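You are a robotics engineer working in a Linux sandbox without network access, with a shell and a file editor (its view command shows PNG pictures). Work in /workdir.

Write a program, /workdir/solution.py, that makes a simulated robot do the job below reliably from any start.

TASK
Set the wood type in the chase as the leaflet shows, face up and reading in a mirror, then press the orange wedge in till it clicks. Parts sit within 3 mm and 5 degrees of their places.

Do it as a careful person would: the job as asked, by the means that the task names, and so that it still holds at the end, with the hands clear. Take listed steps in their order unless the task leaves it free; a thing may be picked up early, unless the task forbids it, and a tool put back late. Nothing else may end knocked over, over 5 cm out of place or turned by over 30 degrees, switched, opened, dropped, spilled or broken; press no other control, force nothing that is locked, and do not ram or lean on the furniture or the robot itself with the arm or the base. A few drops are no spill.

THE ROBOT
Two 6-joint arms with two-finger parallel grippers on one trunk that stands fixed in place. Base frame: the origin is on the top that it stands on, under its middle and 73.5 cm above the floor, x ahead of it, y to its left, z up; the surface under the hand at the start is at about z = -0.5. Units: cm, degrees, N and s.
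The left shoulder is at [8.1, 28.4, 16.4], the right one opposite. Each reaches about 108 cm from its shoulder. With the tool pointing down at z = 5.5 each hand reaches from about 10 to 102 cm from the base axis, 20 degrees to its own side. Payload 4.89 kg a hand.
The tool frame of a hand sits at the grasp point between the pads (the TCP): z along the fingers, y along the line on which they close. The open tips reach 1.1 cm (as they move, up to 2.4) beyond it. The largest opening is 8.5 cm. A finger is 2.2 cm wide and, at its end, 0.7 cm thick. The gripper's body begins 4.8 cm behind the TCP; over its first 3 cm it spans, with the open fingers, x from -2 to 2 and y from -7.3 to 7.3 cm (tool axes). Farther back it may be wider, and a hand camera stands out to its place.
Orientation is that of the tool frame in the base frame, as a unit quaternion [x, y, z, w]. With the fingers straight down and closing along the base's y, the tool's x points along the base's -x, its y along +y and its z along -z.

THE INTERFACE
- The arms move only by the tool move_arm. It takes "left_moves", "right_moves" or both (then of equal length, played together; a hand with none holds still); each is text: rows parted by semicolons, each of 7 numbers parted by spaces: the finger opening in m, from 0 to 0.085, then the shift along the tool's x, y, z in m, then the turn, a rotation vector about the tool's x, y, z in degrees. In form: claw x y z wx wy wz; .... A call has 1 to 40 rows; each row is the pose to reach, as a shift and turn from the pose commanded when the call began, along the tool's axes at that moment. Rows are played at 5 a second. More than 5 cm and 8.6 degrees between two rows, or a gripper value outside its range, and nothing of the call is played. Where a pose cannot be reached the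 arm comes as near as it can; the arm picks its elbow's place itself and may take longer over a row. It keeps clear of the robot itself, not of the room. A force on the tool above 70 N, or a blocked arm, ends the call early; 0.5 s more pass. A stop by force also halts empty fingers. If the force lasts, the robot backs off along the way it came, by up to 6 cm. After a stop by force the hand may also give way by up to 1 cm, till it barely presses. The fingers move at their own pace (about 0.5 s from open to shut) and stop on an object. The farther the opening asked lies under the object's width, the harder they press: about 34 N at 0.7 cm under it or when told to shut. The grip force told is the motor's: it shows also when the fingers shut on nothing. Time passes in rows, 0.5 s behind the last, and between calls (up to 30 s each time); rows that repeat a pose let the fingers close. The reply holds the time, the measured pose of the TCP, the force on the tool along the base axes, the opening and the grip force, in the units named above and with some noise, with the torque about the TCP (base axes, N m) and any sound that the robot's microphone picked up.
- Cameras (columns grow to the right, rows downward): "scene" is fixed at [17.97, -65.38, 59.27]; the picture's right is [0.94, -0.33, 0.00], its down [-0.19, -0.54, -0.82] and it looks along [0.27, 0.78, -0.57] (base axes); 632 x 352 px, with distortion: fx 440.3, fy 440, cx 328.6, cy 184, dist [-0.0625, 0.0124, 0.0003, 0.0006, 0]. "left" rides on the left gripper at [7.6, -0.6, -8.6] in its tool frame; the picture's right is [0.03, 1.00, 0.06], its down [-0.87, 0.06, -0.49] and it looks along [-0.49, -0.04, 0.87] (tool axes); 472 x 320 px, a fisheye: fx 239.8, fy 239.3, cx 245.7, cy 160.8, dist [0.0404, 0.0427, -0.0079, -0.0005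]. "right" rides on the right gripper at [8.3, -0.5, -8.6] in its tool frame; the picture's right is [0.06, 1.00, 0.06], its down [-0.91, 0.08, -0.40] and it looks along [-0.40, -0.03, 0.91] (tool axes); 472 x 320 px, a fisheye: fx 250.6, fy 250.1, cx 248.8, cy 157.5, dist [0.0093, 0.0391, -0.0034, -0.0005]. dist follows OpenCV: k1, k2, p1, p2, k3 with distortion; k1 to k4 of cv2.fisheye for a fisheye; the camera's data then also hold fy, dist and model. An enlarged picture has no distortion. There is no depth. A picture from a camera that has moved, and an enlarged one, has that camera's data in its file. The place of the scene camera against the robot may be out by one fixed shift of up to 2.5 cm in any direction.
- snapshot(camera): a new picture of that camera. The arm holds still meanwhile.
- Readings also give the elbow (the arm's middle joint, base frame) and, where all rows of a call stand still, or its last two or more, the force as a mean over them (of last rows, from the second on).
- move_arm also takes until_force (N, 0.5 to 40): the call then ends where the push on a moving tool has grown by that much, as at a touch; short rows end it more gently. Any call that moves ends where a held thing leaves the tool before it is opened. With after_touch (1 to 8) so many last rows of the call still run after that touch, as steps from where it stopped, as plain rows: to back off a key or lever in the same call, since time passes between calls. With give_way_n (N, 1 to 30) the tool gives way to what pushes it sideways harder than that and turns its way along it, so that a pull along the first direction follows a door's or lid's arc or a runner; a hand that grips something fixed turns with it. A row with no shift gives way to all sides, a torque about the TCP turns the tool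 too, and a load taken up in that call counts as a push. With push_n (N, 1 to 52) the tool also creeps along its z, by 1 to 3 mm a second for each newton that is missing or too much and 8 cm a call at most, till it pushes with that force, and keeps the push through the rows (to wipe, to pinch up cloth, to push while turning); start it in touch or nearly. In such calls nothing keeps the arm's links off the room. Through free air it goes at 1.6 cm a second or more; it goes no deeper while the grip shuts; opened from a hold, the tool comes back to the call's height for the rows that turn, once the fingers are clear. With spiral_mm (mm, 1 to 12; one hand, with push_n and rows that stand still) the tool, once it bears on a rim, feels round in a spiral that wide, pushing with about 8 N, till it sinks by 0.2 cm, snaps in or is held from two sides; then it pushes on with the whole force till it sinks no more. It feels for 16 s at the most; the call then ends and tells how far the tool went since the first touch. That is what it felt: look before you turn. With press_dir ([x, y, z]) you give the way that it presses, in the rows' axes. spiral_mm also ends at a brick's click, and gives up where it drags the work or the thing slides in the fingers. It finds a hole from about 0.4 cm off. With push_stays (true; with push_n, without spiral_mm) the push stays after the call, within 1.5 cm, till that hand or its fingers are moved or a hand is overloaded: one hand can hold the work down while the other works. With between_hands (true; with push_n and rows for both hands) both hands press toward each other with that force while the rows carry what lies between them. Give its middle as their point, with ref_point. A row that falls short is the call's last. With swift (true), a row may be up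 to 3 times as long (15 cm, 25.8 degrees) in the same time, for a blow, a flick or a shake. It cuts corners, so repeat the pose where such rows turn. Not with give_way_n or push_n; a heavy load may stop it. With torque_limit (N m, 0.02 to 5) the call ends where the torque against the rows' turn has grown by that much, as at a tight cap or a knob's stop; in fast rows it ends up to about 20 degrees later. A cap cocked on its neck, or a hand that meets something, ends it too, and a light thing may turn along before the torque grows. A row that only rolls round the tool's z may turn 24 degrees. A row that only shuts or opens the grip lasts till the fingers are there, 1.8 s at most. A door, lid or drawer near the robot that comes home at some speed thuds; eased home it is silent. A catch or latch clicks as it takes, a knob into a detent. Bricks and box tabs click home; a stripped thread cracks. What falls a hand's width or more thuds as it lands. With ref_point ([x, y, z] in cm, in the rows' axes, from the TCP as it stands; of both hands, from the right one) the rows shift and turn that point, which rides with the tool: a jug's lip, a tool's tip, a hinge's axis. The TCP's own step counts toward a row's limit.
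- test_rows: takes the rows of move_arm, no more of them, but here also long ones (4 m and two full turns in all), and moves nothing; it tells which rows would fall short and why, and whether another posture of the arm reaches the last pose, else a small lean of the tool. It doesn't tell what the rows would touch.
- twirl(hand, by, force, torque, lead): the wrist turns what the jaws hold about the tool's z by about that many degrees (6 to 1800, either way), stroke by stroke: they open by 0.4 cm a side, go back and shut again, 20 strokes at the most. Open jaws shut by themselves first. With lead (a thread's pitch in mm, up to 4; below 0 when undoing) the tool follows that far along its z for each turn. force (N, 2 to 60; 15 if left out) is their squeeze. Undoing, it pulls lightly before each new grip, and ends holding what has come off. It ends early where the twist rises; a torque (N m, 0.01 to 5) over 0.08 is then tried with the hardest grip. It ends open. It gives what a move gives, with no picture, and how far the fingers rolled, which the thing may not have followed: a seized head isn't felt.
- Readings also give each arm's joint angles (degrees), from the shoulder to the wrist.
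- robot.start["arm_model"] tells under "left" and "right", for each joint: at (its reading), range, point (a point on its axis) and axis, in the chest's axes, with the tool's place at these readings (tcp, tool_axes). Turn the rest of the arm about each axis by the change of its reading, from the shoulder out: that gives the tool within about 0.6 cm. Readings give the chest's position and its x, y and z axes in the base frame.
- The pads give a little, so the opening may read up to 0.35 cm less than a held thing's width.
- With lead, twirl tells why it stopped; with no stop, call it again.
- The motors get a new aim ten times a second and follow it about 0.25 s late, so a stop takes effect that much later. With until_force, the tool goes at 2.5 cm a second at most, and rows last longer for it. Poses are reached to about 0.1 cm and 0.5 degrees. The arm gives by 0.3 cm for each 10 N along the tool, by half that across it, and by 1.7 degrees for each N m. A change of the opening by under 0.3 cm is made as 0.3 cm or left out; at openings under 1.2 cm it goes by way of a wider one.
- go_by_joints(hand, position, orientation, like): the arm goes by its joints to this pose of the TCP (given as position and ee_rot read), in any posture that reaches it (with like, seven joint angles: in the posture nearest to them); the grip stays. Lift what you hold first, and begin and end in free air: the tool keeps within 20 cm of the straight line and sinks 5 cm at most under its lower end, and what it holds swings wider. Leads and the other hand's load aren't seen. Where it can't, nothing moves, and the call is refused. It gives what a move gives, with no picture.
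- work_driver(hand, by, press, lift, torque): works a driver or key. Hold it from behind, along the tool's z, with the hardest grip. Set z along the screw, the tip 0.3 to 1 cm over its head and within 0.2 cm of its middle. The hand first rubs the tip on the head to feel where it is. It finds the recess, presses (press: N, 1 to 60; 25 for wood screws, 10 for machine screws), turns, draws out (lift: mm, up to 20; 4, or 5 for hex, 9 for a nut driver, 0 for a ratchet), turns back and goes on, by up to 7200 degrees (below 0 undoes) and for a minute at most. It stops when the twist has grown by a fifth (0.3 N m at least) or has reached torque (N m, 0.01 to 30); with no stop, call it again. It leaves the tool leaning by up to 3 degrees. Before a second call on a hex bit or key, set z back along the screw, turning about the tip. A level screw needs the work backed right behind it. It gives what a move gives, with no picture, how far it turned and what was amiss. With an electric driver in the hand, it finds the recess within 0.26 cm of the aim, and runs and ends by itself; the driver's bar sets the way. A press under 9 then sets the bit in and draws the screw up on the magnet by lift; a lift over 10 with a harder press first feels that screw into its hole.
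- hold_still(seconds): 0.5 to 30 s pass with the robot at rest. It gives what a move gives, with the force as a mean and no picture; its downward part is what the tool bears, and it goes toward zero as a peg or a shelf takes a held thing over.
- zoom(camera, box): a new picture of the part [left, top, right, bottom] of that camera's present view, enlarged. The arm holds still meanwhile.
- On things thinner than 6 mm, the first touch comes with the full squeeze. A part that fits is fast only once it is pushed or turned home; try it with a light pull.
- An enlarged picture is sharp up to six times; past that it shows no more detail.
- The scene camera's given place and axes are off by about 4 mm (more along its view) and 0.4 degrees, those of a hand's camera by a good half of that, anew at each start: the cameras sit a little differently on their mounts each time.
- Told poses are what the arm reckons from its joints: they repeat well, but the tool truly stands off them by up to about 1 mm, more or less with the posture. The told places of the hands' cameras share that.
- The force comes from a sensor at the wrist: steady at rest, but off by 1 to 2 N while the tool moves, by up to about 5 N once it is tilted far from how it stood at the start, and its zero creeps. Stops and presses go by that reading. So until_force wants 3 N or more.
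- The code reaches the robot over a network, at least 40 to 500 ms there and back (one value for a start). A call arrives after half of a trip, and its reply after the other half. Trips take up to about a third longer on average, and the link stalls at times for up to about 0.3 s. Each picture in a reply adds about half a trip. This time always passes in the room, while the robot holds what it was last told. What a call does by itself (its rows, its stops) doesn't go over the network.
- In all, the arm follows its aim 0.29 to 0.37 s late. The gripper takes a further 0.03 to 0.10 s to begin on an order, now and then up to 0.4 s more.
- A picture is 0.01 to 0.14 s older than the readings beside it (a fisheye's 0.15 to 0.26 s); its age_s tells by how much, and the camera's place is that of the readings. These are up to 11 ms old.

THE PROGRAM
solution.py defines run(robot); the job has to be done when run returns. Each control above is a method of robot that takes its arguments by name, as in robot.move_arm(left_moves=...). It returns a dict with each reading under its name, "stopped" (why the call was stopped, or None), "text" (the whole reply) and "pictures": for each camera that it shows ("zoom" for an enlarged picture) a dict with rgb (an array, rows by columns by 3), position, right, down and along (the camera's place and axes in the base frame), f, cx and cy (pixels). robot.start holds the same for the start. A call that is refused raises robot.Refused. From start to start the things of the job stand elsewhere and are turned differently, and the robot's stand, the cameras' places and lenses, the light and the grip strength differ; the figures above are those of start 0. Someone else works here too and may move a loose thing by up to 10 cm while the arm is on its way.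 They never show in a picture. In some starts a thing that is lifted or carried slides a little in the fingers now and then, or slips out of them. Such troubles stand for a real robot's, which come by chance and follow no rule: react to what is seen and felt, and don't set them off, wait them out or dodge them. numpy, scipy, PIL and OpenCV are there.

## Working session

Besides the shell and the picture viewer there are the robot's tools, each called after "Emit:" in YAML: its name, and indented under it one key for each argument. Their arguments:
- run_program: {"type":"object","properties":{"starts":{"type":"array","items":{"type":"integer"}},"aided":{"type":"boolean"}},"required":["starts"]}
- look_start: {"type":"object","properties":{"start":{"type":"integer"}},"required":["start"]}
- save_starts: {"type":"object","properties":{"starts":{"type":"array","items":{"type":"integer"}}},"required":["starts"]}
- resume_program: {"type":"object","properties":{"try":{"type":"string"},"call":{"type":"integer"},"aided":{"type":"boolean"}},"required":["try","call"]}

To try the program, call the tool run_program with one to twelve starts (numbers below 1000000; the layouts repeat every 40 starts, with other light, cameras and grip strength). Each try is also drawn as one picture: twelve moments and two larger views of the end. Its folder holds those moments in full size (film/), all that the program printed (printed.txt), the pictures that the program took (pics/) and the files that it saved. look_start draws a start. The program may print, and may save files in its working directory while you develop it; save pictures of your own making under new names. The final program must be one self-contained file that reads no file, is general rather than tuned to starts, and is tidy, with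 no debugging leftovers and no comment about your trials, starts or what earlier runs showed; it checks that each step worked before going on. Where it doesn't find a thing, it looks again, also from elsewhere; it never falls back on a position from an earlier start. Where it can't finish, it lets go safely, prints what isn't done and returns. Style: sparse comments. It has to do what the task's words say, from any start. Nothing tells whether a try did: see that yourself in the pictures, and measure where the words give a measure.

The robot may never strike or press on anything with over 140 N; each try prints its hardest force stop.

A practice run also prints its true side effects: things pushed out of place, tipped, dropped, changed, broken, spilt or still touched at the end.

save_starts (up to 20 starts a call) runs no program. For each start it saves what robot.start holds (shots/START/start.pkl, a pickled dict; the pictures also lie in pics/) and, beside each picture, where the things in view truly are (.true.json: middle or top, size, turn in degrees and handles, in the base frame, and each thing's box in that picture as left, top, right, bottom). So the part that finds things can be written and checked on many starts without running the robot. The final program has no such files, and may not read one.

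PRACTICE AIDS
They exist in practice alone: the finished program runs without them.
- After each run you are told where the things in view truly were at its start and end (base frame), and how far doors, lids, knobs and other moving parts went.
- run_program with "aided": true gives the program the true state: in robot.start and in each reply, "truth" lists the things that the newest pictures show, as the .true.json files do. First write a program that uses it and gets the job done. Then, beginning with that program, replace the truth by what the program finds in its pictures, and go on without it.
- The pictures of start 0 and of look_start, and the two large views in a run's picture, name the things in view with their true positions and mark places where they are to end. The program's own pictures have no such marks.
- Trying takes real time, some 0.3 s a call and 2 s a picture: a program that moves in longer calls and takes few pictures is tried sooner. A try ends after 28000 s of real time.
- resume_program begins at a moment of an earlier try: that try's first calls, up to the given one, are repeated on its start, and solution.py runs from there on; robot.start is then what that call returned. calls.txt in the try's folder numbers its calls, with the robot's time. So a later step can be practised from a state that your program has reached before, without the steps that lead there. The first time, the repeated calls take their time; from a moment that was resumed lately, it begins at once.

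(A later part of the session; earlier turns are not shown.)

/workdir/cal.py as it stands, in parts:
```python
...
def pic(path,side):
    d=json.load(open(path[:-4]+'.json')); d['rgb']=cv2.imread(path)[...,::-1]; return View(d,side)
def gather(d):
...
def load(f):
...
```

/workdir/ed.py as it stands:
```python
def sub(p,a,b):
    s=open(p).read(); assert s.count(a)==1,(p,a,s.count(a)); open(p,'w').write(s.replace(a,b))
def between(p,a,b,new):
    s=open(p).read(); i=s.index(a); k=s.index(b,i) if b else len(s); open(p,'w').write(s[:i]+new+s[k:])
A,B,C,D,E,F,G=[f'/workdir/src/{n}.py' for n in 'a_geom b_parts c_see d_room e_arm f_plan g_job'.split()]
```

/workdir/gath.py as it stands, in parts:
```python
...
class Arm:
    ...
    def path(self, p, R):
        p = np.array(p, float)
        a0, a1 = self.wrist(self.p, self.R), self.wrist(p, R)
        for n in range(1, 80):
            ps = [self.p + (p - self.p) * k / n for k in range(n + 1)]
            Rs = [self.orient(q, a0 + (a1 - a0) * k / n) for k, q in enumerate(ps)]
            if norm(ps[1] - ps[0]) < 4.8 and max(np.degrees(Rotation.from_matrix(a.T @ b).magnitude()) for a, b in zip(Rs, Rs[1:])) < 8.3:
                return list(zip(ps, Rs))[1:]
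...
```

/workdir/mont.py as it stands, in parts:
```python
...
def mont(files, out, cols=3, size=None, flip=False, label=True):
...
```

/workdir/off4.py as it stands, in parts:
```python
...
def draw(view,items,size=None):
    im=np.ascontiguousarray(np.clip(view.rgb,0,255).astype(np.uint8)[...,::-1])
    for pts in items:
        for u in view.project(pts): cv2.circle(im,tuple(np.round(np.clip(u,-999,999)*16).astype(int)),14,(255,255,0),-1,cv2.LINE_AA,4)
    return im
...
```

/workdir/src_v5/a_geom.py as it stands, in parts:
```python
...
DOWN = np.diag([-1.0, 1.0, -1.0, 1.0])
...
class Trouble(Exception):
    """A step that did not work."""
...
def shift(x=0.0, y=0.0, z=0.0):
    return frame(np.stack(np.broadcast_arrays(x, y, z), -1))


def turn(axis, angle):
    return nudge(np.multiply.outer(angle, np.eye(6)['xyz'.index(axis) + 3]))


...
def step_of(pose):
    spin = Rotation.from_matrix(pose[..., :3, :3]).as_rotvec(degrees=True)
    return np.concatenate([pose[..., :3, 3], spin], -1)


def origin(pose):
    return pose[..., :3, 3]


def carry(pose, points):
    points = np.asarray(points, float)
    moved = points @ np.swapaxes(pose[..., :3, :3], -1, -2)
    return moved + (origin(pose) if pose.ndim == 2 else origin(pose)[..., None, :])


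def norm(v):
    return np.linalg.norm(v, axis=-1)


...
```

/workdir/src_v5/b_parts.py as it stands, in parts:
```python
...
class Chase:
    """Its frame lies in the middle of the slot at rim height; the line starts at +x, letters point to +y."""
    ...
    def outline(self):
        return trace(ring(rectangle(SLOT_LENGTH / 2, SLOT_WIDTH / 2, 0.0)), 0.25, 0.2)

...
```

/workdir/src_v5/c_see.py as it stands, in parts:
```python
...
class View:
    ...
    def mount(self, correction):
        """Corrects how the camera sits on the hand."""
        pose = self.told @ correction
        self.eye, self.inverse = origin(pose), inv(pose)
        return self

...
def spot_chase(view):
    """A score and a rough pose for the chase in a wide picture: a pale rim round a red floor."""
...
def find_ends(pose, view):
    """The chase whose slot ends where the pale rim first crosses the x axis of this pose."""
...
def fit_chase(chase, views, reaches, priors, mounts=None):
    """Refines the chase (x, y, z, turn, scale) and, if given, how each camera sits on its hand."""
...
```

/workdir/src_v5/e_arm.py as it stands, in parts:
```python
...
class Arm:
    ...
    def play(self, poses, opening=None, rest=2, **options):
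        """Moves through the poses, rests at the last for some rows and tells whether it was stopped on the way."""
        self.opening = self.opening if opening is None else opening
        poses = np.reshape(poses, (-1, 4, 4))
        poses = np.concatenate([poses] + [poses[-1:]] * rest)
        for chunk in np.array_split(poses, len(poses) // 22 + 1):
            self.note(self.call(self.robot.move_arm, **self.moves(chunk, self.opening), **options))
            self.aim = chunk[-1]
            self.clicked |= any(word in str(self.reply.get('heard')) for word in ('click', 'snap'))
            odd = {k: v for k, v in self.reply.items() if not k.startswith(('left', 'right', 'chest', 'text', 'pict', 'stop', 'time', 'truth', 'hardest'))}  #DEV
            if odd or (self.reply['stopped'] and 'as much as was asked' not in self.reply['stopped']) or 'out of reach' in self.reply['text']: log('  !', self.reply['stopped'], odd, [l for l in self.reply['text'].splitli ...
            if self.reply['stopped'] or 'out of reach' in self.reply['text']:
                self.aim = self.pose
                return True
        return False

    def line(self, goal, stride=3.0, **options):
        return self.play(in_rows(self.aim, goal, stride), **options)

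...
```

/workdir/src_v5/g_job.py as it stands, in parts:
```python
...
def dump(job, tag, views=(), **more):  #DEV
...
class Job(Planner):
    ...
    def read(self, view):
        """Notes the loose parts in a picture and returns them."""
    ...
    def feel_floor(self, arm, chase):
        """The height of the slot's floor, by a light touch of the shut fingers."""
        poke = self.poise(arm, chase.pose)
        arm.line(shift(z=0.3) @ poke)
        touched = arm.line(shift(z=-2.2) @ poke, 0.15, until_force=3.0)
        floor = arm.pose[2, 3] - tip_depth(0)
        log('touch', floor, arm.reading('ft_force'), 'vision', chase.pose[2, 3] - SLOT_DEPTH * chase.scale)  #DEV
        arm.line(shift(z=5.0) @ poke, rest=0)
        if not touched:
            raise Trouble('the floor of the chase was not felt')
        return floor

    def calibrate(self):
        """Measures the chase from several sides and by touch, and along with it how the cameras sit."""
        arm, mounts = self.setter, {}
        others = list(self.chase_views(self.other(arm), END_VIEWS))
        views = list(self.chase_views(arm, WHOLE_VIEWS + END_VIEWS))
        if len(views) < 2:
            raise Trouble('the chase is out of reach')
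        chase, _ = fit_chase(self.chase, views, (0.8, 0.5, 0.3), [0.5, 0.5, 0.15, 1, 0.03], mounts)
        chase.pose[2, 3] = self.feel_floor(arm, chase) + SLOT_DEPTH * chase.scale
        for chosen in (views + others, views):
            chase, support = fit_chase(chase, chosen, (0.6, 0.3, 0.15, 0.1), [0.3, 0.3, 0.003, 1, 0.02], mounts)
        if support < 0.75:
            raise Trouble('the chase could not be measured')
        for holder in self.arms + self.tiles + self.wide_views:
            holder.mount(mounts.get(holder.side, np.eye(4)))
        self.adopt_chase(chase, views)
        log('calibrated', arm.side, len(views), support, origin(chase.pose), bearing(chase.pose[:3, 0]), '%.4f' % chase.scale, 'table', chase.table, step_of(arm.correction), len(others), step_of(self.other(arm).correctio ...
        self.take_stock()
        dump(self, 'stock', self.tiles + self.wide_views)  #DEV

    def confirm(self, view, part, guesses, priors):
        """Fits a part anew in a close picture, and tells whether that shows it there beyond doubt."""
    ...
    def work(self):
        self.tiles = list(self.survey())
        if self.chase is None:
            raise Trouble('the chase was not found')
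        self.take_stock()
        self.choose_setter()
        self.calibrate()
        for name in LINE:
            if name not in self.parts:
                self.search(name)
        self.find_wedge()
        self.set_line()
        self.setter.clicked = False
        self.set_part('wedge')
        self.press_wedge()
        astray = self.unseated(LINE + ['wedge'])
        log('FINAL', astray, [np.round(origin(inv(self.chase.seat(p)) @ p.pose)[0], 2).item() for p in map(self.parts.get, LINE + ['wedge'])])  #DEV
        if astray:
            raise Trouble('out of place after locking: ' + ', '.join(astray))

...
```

```bash
cd /workdir && python lg.py 030 | cut -c1-300; cut -c1-250 runs/030_start127/log.txt | head -8; grep -h calibrated runs/030*/log.txt | cut -c1-40; python -c "
from cal import *
d='runs/030_start127'
fs=sorted(glob.glob(d+'/pics/*.png'),key=lambda f:int(os.path.basename(f).split('_')[0]))
print([os.path.basename(f) for f in fs])
mont(fs[-10:],'/tmp/a.png',5,300)
"
```

```text
030_start120 left 6 1.0|ex wedge 0.99|O:lR15|FINAL [] -0.03..0.03 press 54.7
030_start121 right 6 0.97|ex wedge 0.99|TROUBLE heart it was not gripped|LOST heart moved|search heart|U:rR40|FINAL [] -0.05..0.01 press 17.2
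030_start122 right 6 1.0|ex wedge 0.96|FINAL [] -0.09..-0.01 press 16.8
030_start123 right 6 1.0|ex wedge 0.99|hold N 0.7/0.89 SLID [0.07, 0.01, -0.27, -0.0, -0.46, 0.01]|K! stopped in row 8 (right hand): the held thing left the tool; the commanded pose is now th|SHORT right [19.16, 6.6, 7.52] [20.2, 5.02, 7.6]|LOST K it left the fingers|search K|ex K 0.77 up [-0.82, 0.
030_start124 left 6 1.0|ex wedge 0.94|O:lR50!|O! meet the robot's body; short by 0.7 cm and 0.0 degrees)"]|U:lR28|FINAL [] -0.05..0.03 press 16.6
030_start125 right 6 1.0|ex wedge 0.99|FINAL [] -0.06..0.03 press 43.6
030_start126 left 6 1.0|ex wedge 0.96|T! stopped in row 10 (left hand): the held thing left the tool; the commanded pose is now th|SHORT left [36.46, 52.16, 7.19] [31.85, 30.26, 7.17]|LOST T it left the fingers|search T|ex T 0.83 up [-1.0, -0.01, 0.02]|T:lR1|hold T 0.72/0.96 SLID [0.41, -0.02, 0.18,
030_start127  press []
030_start128 ! None {'head pan, tilt': [-1.5, 63.5]} []|! None {'head pan, tilt': [-1.5, 63.5]} []|! None {'head pan, tilt': [-1.5, 63.5]} []|! None {'head pan, tilt': [-1.5, 63.5]} []|! None {'head pan, tilt': [-1.5, 63.5]} []|! None {'head pan, tilt': [-1.5, 63.5]} []|! None {'head pan, tilt': [-1
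030_start129 left 6 0.9|ex wedge 0.96|ex wedge 0.39|ex wedge 0.75|T:lR15|H:lR0|N:lR50|FINAL [] -0.09..-0.01 press 47.8
030_start130 right 6 1.0|ex wedge 1.0|FINAL [] -0.05..0.05 press 30.7
030_start132 left 6 1.0|ex wedge 0.96|LOST A moved|search A|O:lR50!|FINAL [] -0.07..-0.0 press 8.9
chase left 0.82 1.0 [26.63, 2.5, 1.3] 0.98
arrow -111.0
seen {'A': (0.85, 38.3, -9.9), 'Y': (0.82, 20.2, 10.4), 'H': (0.78, 41.8, 6.3), 'N': (0.77, 32.9, 11.3), 'L': (0.82, 33.8, -22.9), 'O': (0.83, 45.9, 22.5), 'U': (0.8, 45.8, 32.4), 'heart': (0.88, 37.6, -17.9), 'E': (0.88, 35.4, 26.2), 'T': (0.81, 35.
touch 0.62 [0.5, 0.4, 0.7] vision 0.41
Traceback (most recent call last):
  File "solution.py", line 1777, in run
    job.work()
    ~~~~~~~~^^
calibrated left 6 1.0 [30.05, 3.14, 1.31
calibrated right 6 0.97 [25.37, 5.85, 0.
calibrated right 6 1.0 [28.4, 7.85, 1.5]
calibrated right 6 1.0 [20.19, 5.04, 1.2
calibrated left 6 1.0 [32.25, 19.16, 0.9
calibrated right 6 1.0 [20.28, 8.59, 0.9
calibrated left 6 1.0 [34.09, 38.69, 0.7
calibrated left 6 1.0 [32.31, 6.43, 0.82
calibrated left 6 0.9 [31.44, 3.54, 1.71
calibrated right 6 1.0 [26.87, 5.73, 1.1
calibrated left 6 1.0 [39.01, 58.0, 1.14
['000_scene.png', '000_left.png', '000_right.png', '011_left.png', '012_zoom.png', '013_zoom.png', '014_zoom.png', '015_zoom.png', '019_left.png', '020_zoom.png', '021_zoom.png', '022_zoom.png', '029_right.png', '030_zoom.png', '031_zoom.png', '032_zoom.png', '035_right.png', '036_zoom.png', '037_zoom.png', '038_zoom.png', '047_zoom.png', '051_zoom.png', '056_zoom.png', '059_zoom.png', '069_zoom.png', '073_zoom.png', '076_zoom.png', '080_zoom.png', '083_zoom.png', '087_zoom.png']
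```

View /tmp/a.png

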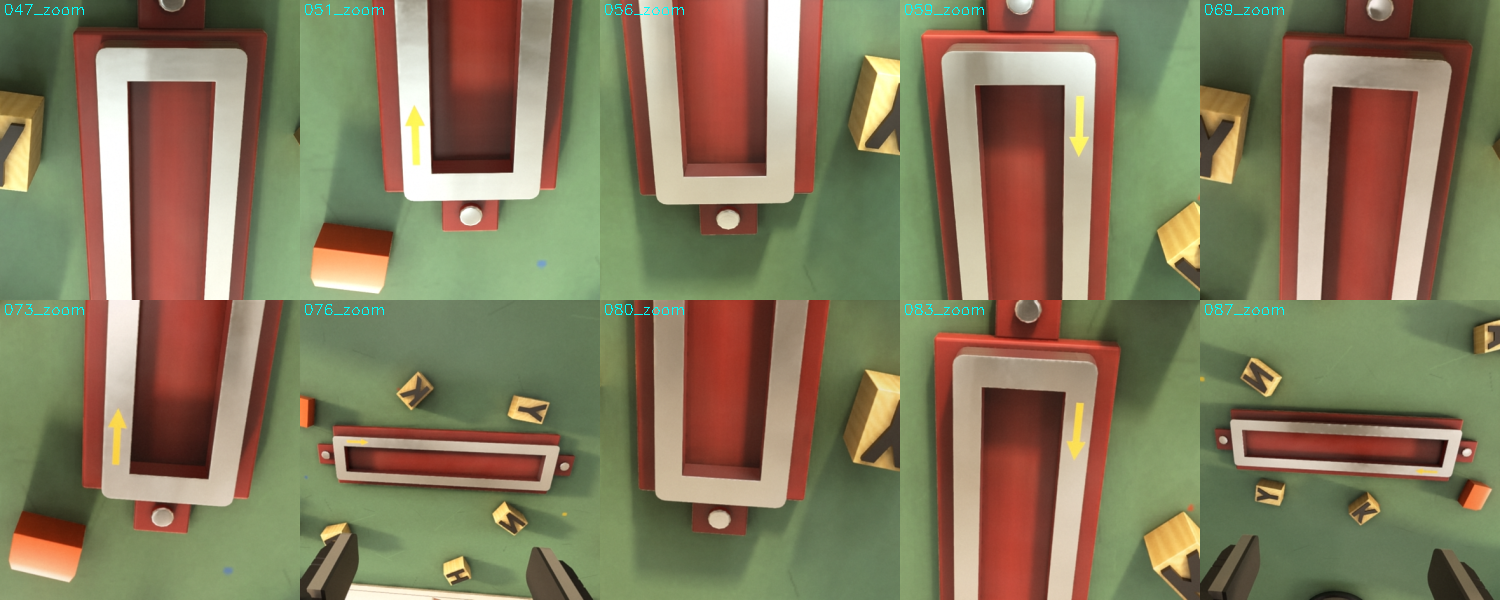

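```bash
cd /workdir && sed -n '1,/^class Reader/p' src/c_see.py
```

```text
# ---------------------------------------------------------------- pictures

RIM_TINT = np.float32([-0.5, 1.0, 0.0])
INK_TINT = np.float32([0.0, 1.0, -0.5])
MOUNT_PLAY = [0.25, 0.25, 0.3, 0.25, 0.25, 0.25]
REDDER_THAN_WOOD = 0.6
ON_TABLE = [0.2, 0.2, 0.1, 0.01, 0.01, 4.0]


class View:
    """A picture of a hand's camera."""

    def __init__(self, data, side, screens=()):
        self.rgb = cv2.GaussianBlur(data['rgb'].astype(np.float32), (0, 0), 0.8)
        self.side, self.screens = side, list(screens)
        self.told = frame(data['position'], np.transpose([data['right'], data['down'], data['along']]))
        self.focal = np.array([data['f'], data.get('fy', data['f'])])
        self.centre = np.array([data['cx'], data['cy']])
        self.fisheye = data['dist'] if data.get('model') == 'fisheye' else None
        self.size = np.array(self.rgb.shape[1::-1])
        self.mount(np.eye(4))

    def mount(self, correction):
        """Corrects how the camera sits on the hand."""
        pose = self.told @ correction
        self.eye, self.inverse = origin(pose), inv(pose)
        return self

    def project(self, points):
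        q = carry(self.inverse, points)
        xy = q[..., :2] / np.maximum(q[..., 2:], 1e-3)
        if self.fisheye is not None:
            angle = np.minimum(np.arctan(norm(xy)), 1.4)[..., None]
            xy = unit(xy) * angle * np.polyval([*self.fisheye[::-1], 1.0], angle ** 2)
        return xy * self.focal + self.centre

    def shows(self, points, margin=3):
        pixels = self.project(points)
        return np.all((pixels >= margin) & (pixels <= self.size - 1 - margin), axis=-1)

    def sees(self, points, screens=()):
        """Which points are in the picture and behind neither the fingers nor these boxes."""
        return self.shows(points, 6) & ~hidden(self.eye, points, self.screens + list(screens))

    def resolution(self, point):
        """Pixels per cm."""
        return self.focal[0] / norm(point - self.eye)

    def smooth(self, point, blur):
        return cv2.GaussianBlur(self.rgb, (0, 0), max(0.3, blur * self.resolution(point)))

    def normals(self, points, directions):
        along = unit(self.project(points + 0.05 * directions) - self.project(points))
        return along[..., ::-1] * [-1, 1]

    def logs(self):
        return np.log(cv2.GaussianBlur(self.rgb, (0, 0), 0.9) + 8.0)

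    def hues(self):
        """How much brighter, redder and yellower than the green table each pixel is."""
        logs = self.logs()
        values = np.stack([logs[..., 1], logs[..., 0] - logs[..., 1], logs[..., 1] - logs[..., 2]])
        green = values[2] - 3 * values[1]
        return values - np.median(values[:, green > np.percentile(green, 75)], axis=1)[:, None, None]


def sample(image, pixels):
    flat = np.clip(pixels, -9, 9999).reshape(-1, 2).astype(np.float32)
    rows = np.resize(flat, (len(flat) // 1000 + 1, 1000, 2))
    values = cv2.remap(image, rows, None, cv2.INTER_LINEAR, borderMode=cv2.BORDER_REPLICATE)
    return values.reshape(-1, *image.shape[2:])[:len(flat)].reshape(pixels.shape[:-1] + image.shape[2:])


def disc(radius):
    return (norm(lattice(around(radius, 1), around(radius, 1))) <= radius + 0.01).astype(np.uint8)


def tinted(colours, tint):
    return np.sqrt(colours + 10.0) if tint is None else (colours @ tint)[..., None] / 16


def edge_support(view, part, poses, chosen, tolerance):
    """For each pose, how clearly (0 to 1) the picture shows the chosen edge points of a part."""
    middle = origin(poses).mean(0)
    image = tinted(view.smooth(middle, tolerance / 2), None)
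    facing = part.facing(poses, view.eye)
    chosen = chosen & facing.any(0)
    points, directions = part.edges(poses, chosen)
    pixels = view.project(points)
    across = view.normals(points, directions) * max(1.2, tolerance * view.resolution(middle))
    near, far = (norm(sample(image, pixels + k * across) - sample(image, pixels - k * across)) for k in (1, 2.2))
    clarity = near / (near + 0.8) * near / np.maximum(far, near + 1e-6) * view.shows(points)
    return np.sum(clarity * facing[:, chosen], 1) / (facing[:, chosen].sum(1) + 1)


def find_edges(view, points, directions, reach, tint=None):
    """The strongest edge near each point: its pixel, its normal and a weight (which turns pixels into cm)."""
    middle = points.mean(0)
    resolution = view.resolution(middle)
    image = tinted(view.smooth(middle, reach / 12), tint)
    pixels, normals = view.project(points), view.normals(points, directions)
    offsets = np.linspace(-1, 1, 33) * max(3.0, reach * resolution)
    line = pixels[:, None] + offsets[:, None] * normals[:, None]
    across = normals[:, None] * max(1.0, reach * resolution / 10)
    along = normals[:, None, ::-1] * [1, -1] * 0.06 * resolution
    change = sum(sample(image, line + across + k * along) - sample(image, line - across + k * along) for k in (-1, 0, 1))
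    change = change.reshape(len(points), len(offsets), -1) / 3
    strength = norm(change) if tint is None else np.maximum(change[..., 0], 0.0)
    best = np.argmax(strength * (1 - 0.5 * np.linspace(-1, 1, 33) ** 2), axis=1)
    window = np.abs(np.arange(33) - best[:, None]) <= 4
    peak = strength[np.arange(len(points)), best]
    mass = np.maximum(strength - 0.7 * peak[:, None], 0.0) * window + 1e-9
    offset = mass @ offsets / mass.sum(1)
    weight = peak / (peak + 0.5) * (np.abs(best - 16) < 16) * view.shows(points, 5)
    return pixels + offset[:, None] * normals, normals, weight / resolution


def fit(arrange, priors, reaches, tint=None):
    """Finds the corrections (zero at first, of about the priors' size) that lay model edges on picture edges.

    arrange(corrections) gives a list of (view, points, directions) in the base frame.
    Returns the corrections and the share of the points that then lie on an edge.
    """
    priors = np.array(priors, float)
    values = np.zeros(len(priors))

    def residuals(x):
        miss = np.concatenate([np.sum((view.project(points) - pixels) * normals, -1) * weights
                               for (view, points, _), (pixels, normals, weights) in zip(arrange(x * priors), found)])
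        return np.concatenate([8 * reach * np.sign(miss) * np.sqrt(np.log1p((6 * miss / reach) ** 2)), x])

    for reach in reaches:
        found = [find_edges(*item, reach, tint) for item in arrange(values * priors)]
        values = least_squares(residuals, values, max_nfev=12).x
    on_edge = []
    for (view, points, _), (pixels, normals, weights) in zip(arrange(values * priors), found):
        resolution = view.resolution(points.mean(0))
        miss = np.abs(np.sum((view.project(points) - pixels) * normals, -1))
        on_edge.append((miss < max(1.0, 0.04 * resolution)) & (weights * resolution > 0.35))
    return values * priors, np.mean(np.concatenate(on_edge))


def fit_part(views, part, guesses, priors, screens=(), tries=1):
    """The part's pose, from the best few of the guesses, and its share of matching edge points.

    The priors tell how freely it may shift along and turn about a guess's own axes.
    """
    def visible(view, pose):
        return view.sees(part.edges(pose, slice(None))[0], screens)

    def arrange(step):
        return [(view, *part.edges(guess @ nudge(step), chosen)) for view, chosen in sights]

    best = guesses[len(guesses) // 2], 0.0
    promise = sum(edge_support(view, part, guesses, visible(view, best[0]), 0.1) for view in views)
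    for _ in range(min(tries, len(guesses))):
        guess = guesses[np.argmax(promise)]
        promise[alike(guess, guesses, 0.2, 7)] = -1.0
        sights = [(view, visible(view, guess) & part.facing(guess, view.eye)) for view in views]
        sights = [(view, chosen) for view, chosen in sights if chosen.sum() > 20]
        if sights:
            step, support = fit(arrange, priors, (0.2, 0.12, 0.1))
            if support > best[1]:
                best = guess @ nudge(step), support
    return best


def glyph_templates(scale, cell):
    """Each letter block's top at every 10 degrees: masks, and patterns of zero mean and unit length."""
    size, fine = 2 * int(2.0 * scale / cell) + 1, 4
    keys, masks, patterns = [], [], []
    for name, angle in itertools.product(GLYPHS, range(0, 360, 10)):
        top = rectangle(WIDTHS[name] / 2 - 0.03, LENGTH / 2 - 0.03, 0.0)[:, :2]
        layers = []
        for polygons in ([top], [top] + GLYPHS[name]):
            canvas = np.zeros((size * fine, size * fine), np.uint8)
            corners = [np.array(p) @ turn('z', angle)[:2, :2].T * scale / cell * fine + (size * fine - 1) / 2
                       for p in polygons]
            cv2.fillPoly(canvas, [np.round(c[:, ::-1] * 16).astype(np.int32) for c in corners], 1, shift=4)
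            layers.append(cv2.resize(canvas.astype(np.float32), (size, size), interpolation=cv2.INTER_AREA).ravel())
        mask = (layers[0] > 0.7).astype(np.float32)
        keys.append((name, angle))
        masks.append(mask / mask.sum())
        patterns.append(unit(mask * (layers[1] - layers[1] @ masks[-1])) / np.sqrt(mask.sum()))
    return size, keys, np.transpose(masks), np.transpose(patterns).astype(np.float32)


class Reader:
```

```bash
cd /workdir && cat t44.py; ls cals | wc -l; ls cals | head -3; cat > t63.py <<'E'
from cal import *
d='runs/030_start127/pics/'
def raw(f,side):
    dd=json.load(open(d+f+'.json')); dd['png']=np.fromfile(d+f+'.png',np.uint8); dd['side']=side; return dd
ref=pickle.load(open(sorted(glob.glob('cals/*'))[0],'rb'))
for n in ('011_left','029_right','047_zoom','069_zoom'): print(n,{k:v for k,v in raw(n,'').items() if k!='png'})
E
python t63.py; grep -n zoom runs/030_start127/calls.txt | tail -10
```

```text
from cal import *
for f in sorted(glob.glob('cals/*.pkl'),key=lambda f:int(f[5:-4])):
    c=load(f); t=time.time(); score,pose=spot_chase(c['wide'])
    g=find_ends(pose,c['zoom']); ch,sup=fit_chase(g,[c['zoom']], (0.8, 0.5, 0.3, 0.15), [1, 0.5, 0.15, 3, 0.05]); good=0; rival=g.scale-ch.scale; t=time.time()-t
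    m={}; V=c['views']
    c1,s1=fit_chase(ch,V,(0.8, 0.5, 0.3), [0.5, 0.5, 0.15, 1, 0.03], m); c1.pose[2,3]=c['floor']+c1.scale
    c2,s2=fit_chase(c1,V+c['others'],(0.6, 0.3, 0.15, 0.1), [0.3, 0.3, 0.003, 1, 0.02], m)
    c3,s3=fit_chase(c2,V,(0.6, 0.3, 0.15, 0.1), [0.3, 0.3, 0.003, 1, 0.02], m)
    print(f[5:-4],'%.2f | %.2f %d %.2f %.3f | %.3f %.3f | %.2f %.2f'%(score,sup,good,rival,ch.scale,c3.scale,c['chase'].scale,s2,s3),'%.1f'%t)
36
10.pkl
11.pkl
12.pkl
011_left {'position': [30.1, 30.01, 44.93], 'right': [-0.0184, 0.9984, 0.0534], 'down': [0.9355, -0.0017, 0.3532], 'along': [0.3527, 0.0565, -0.934], 'f': 247.7, 'cx': 234.8, 'cy': 157.4, 'fy': 247.2, 'dist': [0.0459, 0.0365, -0.0047, -0.0003], 'model': 'fisheye', 'age_s': 0.209, 'side': ''}
029_right {'position': [27.57, -20.53, 45.66], 'right': [-0.0404, 0.9966, -0.0727], 'down': [0.9225, 0.0652, 0.3805], 'along': [0.3839, -0.0517, -0.922], 'f': 240.3, 'cx': 223.2, 'cy': 161.4, 'fy': 239.8, 'dist': [-0.0095, 0.0361, -0.0079, -0.0014], 'model': 'fisheye', 'age_s': 0.207, 'side': ''}
047_zoom {'position': [25.72, 19.26, 16.21], 'right': [0.9957, 0.0758, 0.0519], 'down': [0.0526, -0.9338, 0.354], 'along': [0.0753, -0.3497, -0.9338], 'f': 729.5, 'cx': 285.4, 'cy': 139.0, 'age_s': 0.201, 'side': ''}
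069_zoom {'position': [25.16, 19.9, 17.05], 'right': [0.9932, 0.0916, -0.0706], 'down': [0.1117, -0.919, 0.378], 'along': [-0.0302, -0.3834, -0.9231], 'f': 770.8, 'cx': 172.0, 'cy': 142.0, 'age_s': 0.23, 'side': ''}
41:41 48.7 s zoom
44:44 52.0 s zoom
48:48 59.9 s zoom
51:51 63.2 s zoom
59:59 75.9 s zoom
62:62 79.2 s zoom
65:65 83.8 s zoom
68:68 88.7 s zoom
71:71 92.0 s zoom
74:74 96.6 s zoom
```

```bash
cd /workdir && cat > t63.py <<'E'
from cal import *
for r in glob.glob('runs/030_*'):
    if glob.glob(r+'/*stock.pkl'): pickle.dump(gather(r),open('cals/%s.pkl'%r.split('start')[1],'wb'))
d='runs/030_start127/pics/'
def raw(f,side):
    dd=json.load(open(d+f+'.json')); dd['png']=np.fromfile(d+f+'.png',np.uint8); dd['side']=side; return dd
br={'left':inv(shift(38,30,37)@DOWN)@pic(d+'011_left.png','left').told,'right':inv(shift(36,-20,37)@DOWN)@pic(d+'029_right.png','left').told}
c=dict(wide=raw('011_left','left'),zoom=raw('015_zoom','left'),others=[raw('%03d_zoom'%k,'left') for k in (47,51,56,59)],views=[raw('%03d_zoom'%k,'right') for k in (69,73,76,80,83,87)],floor=0.62,chase=dict(pose=np.eye(4),scale=1),brackets=br,corr=None,side='right',support=0)
pickle.dump(c,open('cals/127.pkl','wb'))
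E
python t63.py; cat > t64.py <<'E'
from cal import *
for n in sys.argv[1:]:
    c=load(f'cals/{n}.pkl'); score,pose=spot_chase(c['wide'])
    g=find_ends(pose,c['zoom']); ch,sup=fit_chase(g,[c['zoom']], (0.8, 0.5, 0.3, 0.15), [1, 0.5, 0.15, 3, 0.05])
    m={}; V=c['views']; ims=[]
    def show(ch,s):
        print('%.2f'%s,origin(ch.pose),'%.3f'%ch.scale,{k:step_of(v) for k,v in m.items()})
        ims.extend(draw(v,[carry(ch.pose,ch.scale*ch.outline()[0])]) for v in V)
    show(ch,sup)
    c1,s1=fit_chase(ch,V,(0.8, 0.5, 0.3), [0.5, 0.5, 0.15, 1, 0.03], m); show(c1,s1); c1.pose[2,3]=c['floor']+c1.scale
    c2,s2=fit_chase(c1,V+c['others'],(0.6, 0.3, 0.15, 0.1), [0.3, 0.3, 0.003, 1, 0.02], m); show(c2,s2)
    c3,s3=fit_chase(c2,V,(0.6, 0.3, 0.15, 0.1), [0.3, 0.3, 0.003, 1, 0.02], m); show(c3,s3)
mont(ims,'/tmp/a.png',6,250)
E
python t64.py 129 121 127
```

```text
1.00 [31.1   2.91  1.3 ] 0.995 {}
0.96 [31.44  3.54  1.83] 0.977 {'left': array([ 0.12, -0.01,  0.23, -0.12,  0.15, -0.22])}
0.84 [31.45  3.56  1.71] 0.978 {'left': array([ 0.12, -0.09,  0.26, -0.2 ,  0.16, -0.2 ]), 'right': array([ 0.07, -0.05,  0.52,  0.24,  0.16, -0.17])}
0.90 [31.44  3.54  1.71] 0.975 {'left': array([ 0.12, -0.07,  0.4 , -0.11,  0.11, -0.16]), 'right': array([ 0.07, -0.05,  0.52,  0.24,  0.16, -0.17])}
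1.00 [25.19  6.34  1.3 ] 0.920 {}
0.99 [25.37  5.85  0.9 ] 0.924 {'right': array([ 0.15,  0.13,  0.57, -0.03,  0.09, -0.13])}
0.96 [25.39  5.83  0.72] 0.925 {'right': array([ 0.15,  0.04,  0.66, -0.07,  0.07, -0.17]), 'left': array([-0.34,  0.09,  0.69,  0.  , -0.09,  0.13])}
0.97 [25.37  5.85  0.72] 0.924 {'right': array([ 0.14,  0.05,  0.74, -0.  ,  0.09, -0.15]), 'left': array([-0.34,  0.09,  0.69,  0.  , -0.09,  0.13])}
1.00 [26.63  2.5   1.3 ] 0.980 {}
0.43 [26.71  2.61  1.35] 0.946 {'right': array([ 0.24,  0.73,  0.46,  2.47, -0.22, -1.03])}
0.45 [26.71  2.6   1.57] 0.952 {'right': array([ 0.17, -0.35, -0.02,  0.04, -0.27,  0.04]), 'left': array([-0.5 ,  0.29,  0.21, -0.1 , -0.05, -0.34])}
0.44 [26.71  2.6   1.57] 0.958 {'right': array([-0.1 , -0.29, -0.17,  0.11,  0.25, -0.32]), 'left': array([-0.5 ,  0.29,  0.21, -0.1 , -0.05, -0.34])}
```

View /tmp/a.png

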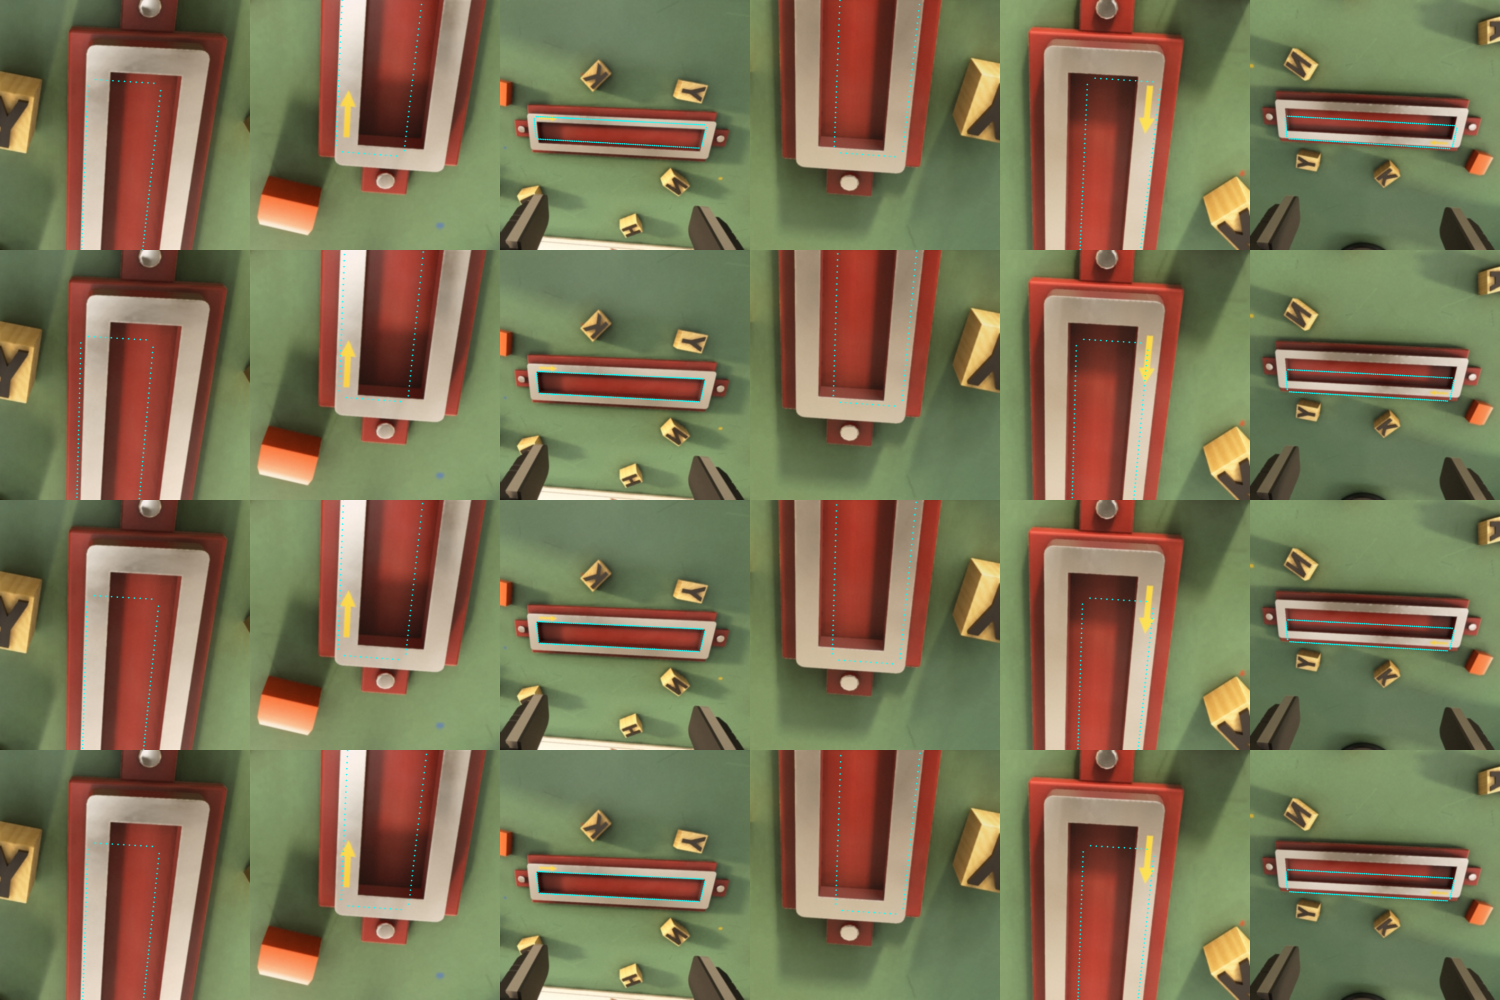

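```bash
cd /workdir && cat > t65.py <<'E'
from cal import *
rng=np.random.default_rng(int(sys.argv[1]))
for f in sorted(glob.glob('cals/*.pkl'),key=lambda f:int(f[5:-4]))[int(sys.argv[1])::2]:
    c=load(f); score,pose=spot_chase(c['wide'])
    g=find_ends(pose,c['zoom']); ch,sup=fit_chase(g,[c['zoom']], (0.8, 0.5, 0.3, 0.15), [1, 0.5, 0.15, 3, 0.05])
    V=c['views']; out=[]
    for k in range(4):
        for v in V+c['others']: v.mount(np.eye(4))
        if k:
            a=rng.uniform(0,7); ch=Chase(ref.pose@shift(1.5*np.cos(a),1.5*np.sin(a),rng.uniform(-1.2,1.2))@turn('z',rng.normal(0,1)),ref.scale+rng.normal(0,0.02))
        m={}
        c0,_=fit_chase(ch,V,(2.4,1.6,1.0),[1.5,1.5,0.7,2,0.04])
        c1,s1=fit_chase(c0,V,(0.8, 0.5, 0.3), [0.5, 0.5, 0.15, 1, 0.03], m); dz=c1.pose[2,3]-c['floor']-c1.scale; c1.pose[2,3]=c['floor']+c1.scale
        c2,s2=fit_chase(c1,V+c['others'],(0.6, 0.3, 0.15, 0.1), [0.3, 0.3, 0.003, 1, 0.02], m)
        c3,s3=fit_chase(c2,V,(0.6, 0.3, 0.15, 0.1), [0.3, 0.3, 0.003, 1, 0.02], m)
        if not k: ref=c3; out.append('first %s d %.3f'%(origin(inv(c3.pose)@ch.pose),norm(origin(c3.pose)-origin(c['chase'].pose))))
        out.append('%.2f(%.2f)'%(s3,dz))
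    print(f[5:-4],*out,flush=True)
E
(python t65.py 0 > /tmp/p0 & python t65.py 1 > /tmp/p1; wait); sort -n /tmp/p0 /tmp/p1
```

```text
4 first [0.45 0.1  0.34] d 0.021 0.99(-1.14) 0.99(-1.15) 0.99(-1.14) 0.99(-1.27)
5 first [0.   0.49 0.29] d 0.000 1.00(0.16) 1.00(0.16) 1.00(0.16) 1.00(0.16)
6 first [-0.04  0.    0.5 ] d 0.000 1.00(0.12) 1.00(0.13) 1.00(0.13) 1.00(0.13)
7 first [0.48 0.01 0.13] d 0.000 1.00(-0.39) 1.00(-0.39) 1.00(-0.39) 1.00(-0.39)
8 first [ 0.62 -0.03  0.48] d 0.000 1.00(0.23) 1.00(0.23) 1.00(0.23) 1.00(0.23)
9 first [ 0.23 -0.12 -0.43] d 0.003 0.98(-0.62) 0.98(-0.62) 0.98(-0.62) 0.98(-0.62)
10 first [-0.02  0.32  0.11] d 0.001 0.99(-0.25) 0.99(-0.25) 0.99(-0.25) 0.69(-0.24)
11 first [0.07 0.08 0.06] d 0.000 1.00(-0.41) 1.00(-0.41) 1.00(-0.41) 1.00(-0.41)
12 first [-0.15  0.25  0.13] d 0.000 1.00(-0.36) 1.00(-0.36) 1.00(-0.36) 1.00(-0.15)
13 first [ 0.13  0.07 -0.15] d 0.000 1.00(0.26) 1.00(0.26) 1.00(0.26) 1.00(0.26)
14 first [-0.03 -0.23 -0.35] d 0.000 1.00(0.12) 1.00(0.12) 1.00(0.12) 1.00(0.12)
15 first [0.14 0.3  0.62] d 0.000 1.00(-0.08) 1.00(-0.08) 1.00(-0.08) 1.00(-0.08)
16 first [0.26 0.05 0.44] d 0.001 0.99(0.22) 0.99(0.22) 0.99(0.22) 0.99(0.22)
17 first [ 0.23 -0.08 -0.04] d 0.000 1.00(0.08) 1.00(0.08) 1.00(0.19) 1.00(0.08)
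18 first [ 0.06 -0.15 -0.41] d 0.000 1.00(0.43) 1.00(0.43) 0.68(0.20) 0.68(0.20)
19 first [-0.17  0.27  0.01] d 0.000 1.00(0.01) 1.00(0.01) 1.00(0.01) 1.00(0.01)
20 first [0.21 0.03 0.4 ] d 0.000 1.00(-0.24) 1.00(-0.24) 1.00(-0.24) 1.00(-0.24)
21 first [-0.2   0.36 -0.35] d 0.001 1.00(-0.06) 1.00(-0.07) 1.00(-0.07) 1.00(-0.07)
22 first [-0.26  0.   -0.4 ] d 0.000 1.00(0.17) 1.00(0.17) 1.00(0.17) 1.00(0.17)
23 first [ 0.04 -0.53  0.13] d 0.000 1.00(-0.45) 1.00(-0.45) 1.00(-0.45) 1.00(-0.45)
24 first [0.5  0.11 0.37] d 0.000 1.00(-0.12) 1.00(-0.12) 1.00(-0.12) 1.00(-0.13)
25 first [0.41 0.09 0.35] d 0.000 0.95(-0.07) 0.95(-0.07) 0.95(-0.07) 0.95(-0.07)
26 first [0.48 0.15 0.47] d 0.000 1.00(-0.07) 1.00(-0.07) 1.00(-0.07) 1.00(-0.07)
27 first [0.35 0.32 0.49] d 0.000 0.99(-0.28) 0.99(-0.28) 0.99(-0.28) 0.99(-0.28)
28 first [0.5  0.4  0.25] d 0.001 0.99(-0.43) 0.99(-0.43) 1.00(-0.43) 0.99(-0.43)
29 first [-0.38  0.26 -0.45] d 0.000 1.00(0.25) 1.00(0.25) 1.00(0.25) 1.00(0.25)
30 first [0.33 0.29 0.27] d 0.000 1.00(-0.13) 1.00(-0.13) 1.00(-0.13) 1.00(-0.13)
31 first [ 0.01 -0.03  0.35] d 0.001 0.95(0.35) 0.95(0.35) 0.95(0.35) 0.95(0.35)
32 first [-0.19  0.07  0.05] d 0.000 0.99(-0.20) 0.99(-0.20) 0.99(-0.20) 0.99(-0.21)
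33 first [ 0.29 -0.08  0.36] d 0.000 1.00(0.11) 1.00(0.11) 1.00(0.11) 1.00(0.11)
34 first [ 0.32 -0.22 -0.01] d 0.001 1.00(-0.25) 1.00(-0.25) 1.00(-0.25) 1.00(-0.25)
35 first [-0.67  0.12 -0.45] d 0.000 1.00(0.26) 1.00(0.26) 1.00(0.26) 1.00(0.26)
36 first [ 0.09  0.13 -0.17] d 0.000 1.00(-0.43) 1.00(-0.44) 1.00(-0.44) 1.00(-0.43)
37 first [ 0.56 -0.42  0.51] d 0.847 1.00(0.33) 1.00(0.33) 1.00(0.33) 0.41(0.47)
38 first [ 0.21 -0.16  0.36] d 0.001 0.98(-0.01) 0.98(-0.01) 0.98(-0.01) 0.98(-0.01)
39 first [ 0.25 -0.24  0.44] d 0.000 1.00(0.02) 1.00(0.01) 1.00(0.02) 1.00(0.02)
120 first [ 0.23 -0.15 -0.01] d 0.001 1.00(0.11) 1.00(0.11) 1.00(0.11) 1.00(0.11)
121 first [0.49 0.16 0.58] d 0.001 0.97(-0.78) 0.97(-0.37) 0.97(-0.60) 0.97(-0.60)
122 first [-0.35  0.18 -0.2 ] d 0.000 1.00(0.09) 1.00(0.09) 1.00(0.09) 1.00(0.09)
123 first [ 0.15 -0.02 -0.01] d 0.027 1.00(-1.10) 1.00(-1.09) 1.00(-1.12) 1.00(-1.11)
124 first [ 0.   -0.25  0.33] d 0.000 1.00(0.31) 1.00(0.31) 1.00(0.31) 1.00(0.31)
125 first [ 0.26 -0.17  0.31] d 0.000 1.00(0.10) 1.00(0.10) 1.00(0.10) 1.00(0.10)
126 first [ 0.   -0.23  0.52] d 0.000 1.00(0.09) 1.00(0.09) 1.00(0.09) 1.00(0.09)
127 first [-0.1   0.87 -0.3 ] d 27.664 0.94(-1.05) 0.94(-1.05) 0.94(-1.05) 0.94(-1.05)
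128 first [ 0.64 -0.2   0.48] d 0.001 1.00(0.40) 1.00(0.41) 1.00(0.40) 1.00(0.40)
129 first [-0.67  0.24 -0.41] d 0.002 0.90(0.23) 0.90(0.23) 0.90(0.23) 0.60(-0.26)
130 first [ 0.31 -0.23  0.12] d 0.000 1.00(0.08) 1.00(0.08) 1.00(0.08) 1.00(0.08)
132 first [0.07 0.   0.17] d 0.000 1.00(0.12) 1.00(0.12) 1.00(0.12) 1.00(0.12)
```

```bash
cd /workdir && python - <<'E'
from ed import *
sub(G,"""        arm.line(shift(z=0.3) @ poke)
        touched""","""        touched""")
sub(G,"""        chase, _ = fit_chase(self.chase, views, (0.8, 0.5, 0.3), [0.5, 0.5, 0.15, 1, 0.03], mounts)
""","""        chase, _ = fit_chase(self.chase, views, (2.4, 2.0, 1.5, 1.0), [1.5, 1.5, 0.7, 2, 0.04])
        chase, _ = fit_chase(chase, views, (0.8, 0.5, 0.3), [0.5, 0.5, 0.15, 1, 0.03], mounts)
""")
sub(G,"""(0.6, 0.3, 0.15, 0.1), [0.3, 0.3, 0.003, 1, 0.02], mounts)
        if support < 0.75:
            raise Trouble('the chase could not be measured')
""","""(1.1, 0.6, 0.3, 0.15, 0.1), [0.3, 0.3, 0.003, 1, 0.02], mounts)
        if support < 0.75:
            self.chase = chase
            return False
""")
sub(G,"""        dump(self, 'stock', self.tiles + self.wide_views)  #DEV
""","""        dump(self, 'stock', self.tiles + self.wide_views)  #DEV
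        return True
""")
sub(G,"""        self.calibrate()
""","""        if not any(self.calibrate() for _ in range(3)):
            raise Trouble('the chase could not be measured')
""")
sub(G,'"""Measures the chase from several sides and by touch, and along with it how the cameras sit."""','"""Measures the chase from several sides and by touch, along with how the cameras sit. Tells whether it fits."""')
sub(C,"MOUNT_PLAY = [0.25, 0.25, 0.3,","MOUNT_PLAY = [0.25, 0.25, 0.5,")
sub(E,"'truth', 'hardest'))}","'truth', 'hardest', 'head'))}")
s=open('t65.py').read().replace('(2.4,1.6,1.0)','(2.4,2.0,1.5,1.0)').replace('(0.6, 0.3, 0.15','(1.1, 0.6, 0.3, 0.15').replace("out.append('%.2f(%.2f)'%(s3,dz))","out.append('%.2f'%s3)").replace("'first %s d %.3f'%(origin(inv(c3.pose)@ch.pose),","'mz %.2f d %.3f'%(m[c['side']][2,3],"); open('t65.py','w').write(s)
E
(python t65.py 0 > /tmp/p0 & python t65.py 1 > /tmp/p1; wait); sort -n /tmp/p0 /tmp/p1 | grep -v "d 0.00. 1.00 1.00 1.00 1.00"; python lg.py 030 | grep 128 | sed "s/[A-Za-z]*! None {'head pan, tilt': [^}]*} \[\]|//g" | cut -c1-400; grep -l "head pan" runs/*/log.txt
```

```text
4 mz 0.66 d 0.016 0.99 0.99 0.99 0.99
9 mz -0.75 d 0.003 0.98 0.98 0.98 0.98
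10 mz -0.29 d 0.001 1.00 1.00 1.00 0.72
16 mz 0.23 d 0.001 0.99 0.99 0.99 0.99
18 mz -0.12 d 0.000 1.00 1.00 0.68 0.68
25 mz 0.34 d 0.000 0.95 0.95 0.95 0.95
27 mz -0.13 d 0.000 0.99 0.99 0.99 0.99
28 mz -0.56 d 0.001 0.99 0.99 0.99 0.98
31 mz -0.26 d 0.002 0.95 0.95 0.95 0.95
32 mz -0.60 d 0.001 0.98 0.98 0.98 0.98
37 mz -0.29 d 0.847 1.00 1.00 1.00 0.68
38 mz -0.38 d 0.001 0.98 0.98 0.98 0.98
121 mz 0.76 d 0.000 0.97 0.97 0.97 0.97
123 mz 0.71 d 0.021 1.00 1.00 1.00 1.00
127 mz -0.66 d 27.664 0.94 0.94 0.94 0.94
129 mz 0.40 d 0.002 0.90 0.90 0.90 0.66
030_start128 ! F17 {'head pan, tilt': [-1.5, 63.5]} []|left 6 1.0|ex wedge 0.99|T! F10 {'head pan, tilt': [-1.5, 63.5]} []|T! F5 {'head pan, tilt': [-1.5, 63.5]} []|H:lR15|H! F8 {'head pan, tilt': [-1.5, 63.5]} []|H! F10 {'head pan, tilt': [-1.5, 63.5]} []|H! F5 {'head pan, tilt': [-1.5, 63.5]} []|A! F10 {'head pan, tilt': [-1.5, 63.5]} []|A! F4 {'head pan, tilt': [-1.5, 63.5]} []|N! F10 {'head pa
runs/030_start128/log.txt
```

View /workdir/runs/030_start128/film.png

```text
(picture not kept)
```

Emit:
save_starts:
  starts: [201,302,403,504,605,7006,8007,9008,10009,21010,32011,43012,54013,165014,276015,387016,498017,609018,720019,931020]

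```text
shots/201: start.pkl, pics/000_scene.true.json, pics/000_right.true.json, pics/000_left.true.json
shots/302: start.pkl, pics/000_scene.true.json, pics/000_right.true.json, pics/000_left.true.json
shots/403: start.pkl, pics/000_scene.true.json, pics/000_right.true.json, pics/000_left.true.json
shots/504: start.pkl, pics/000_scene.true.json, pics/000_right.true.json, pics/000_left.true.json
shots/605: start.pkl, pics/000_scene.true.json, pics/000_right.true.json, pics/000_left.true.json
shots/7006: start.pkl, pics/000_scene.true.json, pics/000_right.true.json, pics/000_left.true.json
shots/8007: start.pkl, pics/000_scene.true.json, pics/000_right.true.json, pics/000_left.true.json
shots/9008: start.pkl, pics/000_scene.true.json, pics/000_right.true.json, pics/000_left.true.json
shots/10009: start.pkl, pics/000_scene.true.json, pics/000_right.true.json, pics/000_left.true.json
shots/21010: start.pkl, pics/000_scene.true.json, pics/000_right.true.json, pics/000_left.true.json
shots/32011: start.pkl, pics/000_scene.true.json, pics/000_right.true.json, pics/000_left.true.json
shots/43012: start.pkl, pics/000_scene.true.json, pics/000_right.true.json, pics/000_left.true.json
shots/54013: start.pkl, pics/000_scene.true.json, pics/000_right.true.json, pics/000_left.true.json
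shots/165014: start.pkl, pics/000_scene.true.json, pics/000_right.true.json, pics/000_left.true.json
shots/276015: start.pkl, pics/000_scene.true.json, pics/000_right.true.json, pics/000_left.true.json
shots/387016: start.pkl, pics/000_scene.true.json, pics/000_right.true.json, pics/000_left.true.json
shots/498017: start.pkl, pics/000_scene.true.json, pics/000_right.true.json, pics/000_left.true.json
shots/609018: start.pkl, pics/000_scene.true.json, pics/000_right.true.json, pics/000_left.true.json
shots/720019: start.pkl, pics/000_scene.true.json, pics/000_right.true.json, pics/000_left.true.json
shots/931020: start.pkl, pics/000_scene.true.json, pics/000_right.true.json, pics/000_left.true.json
```

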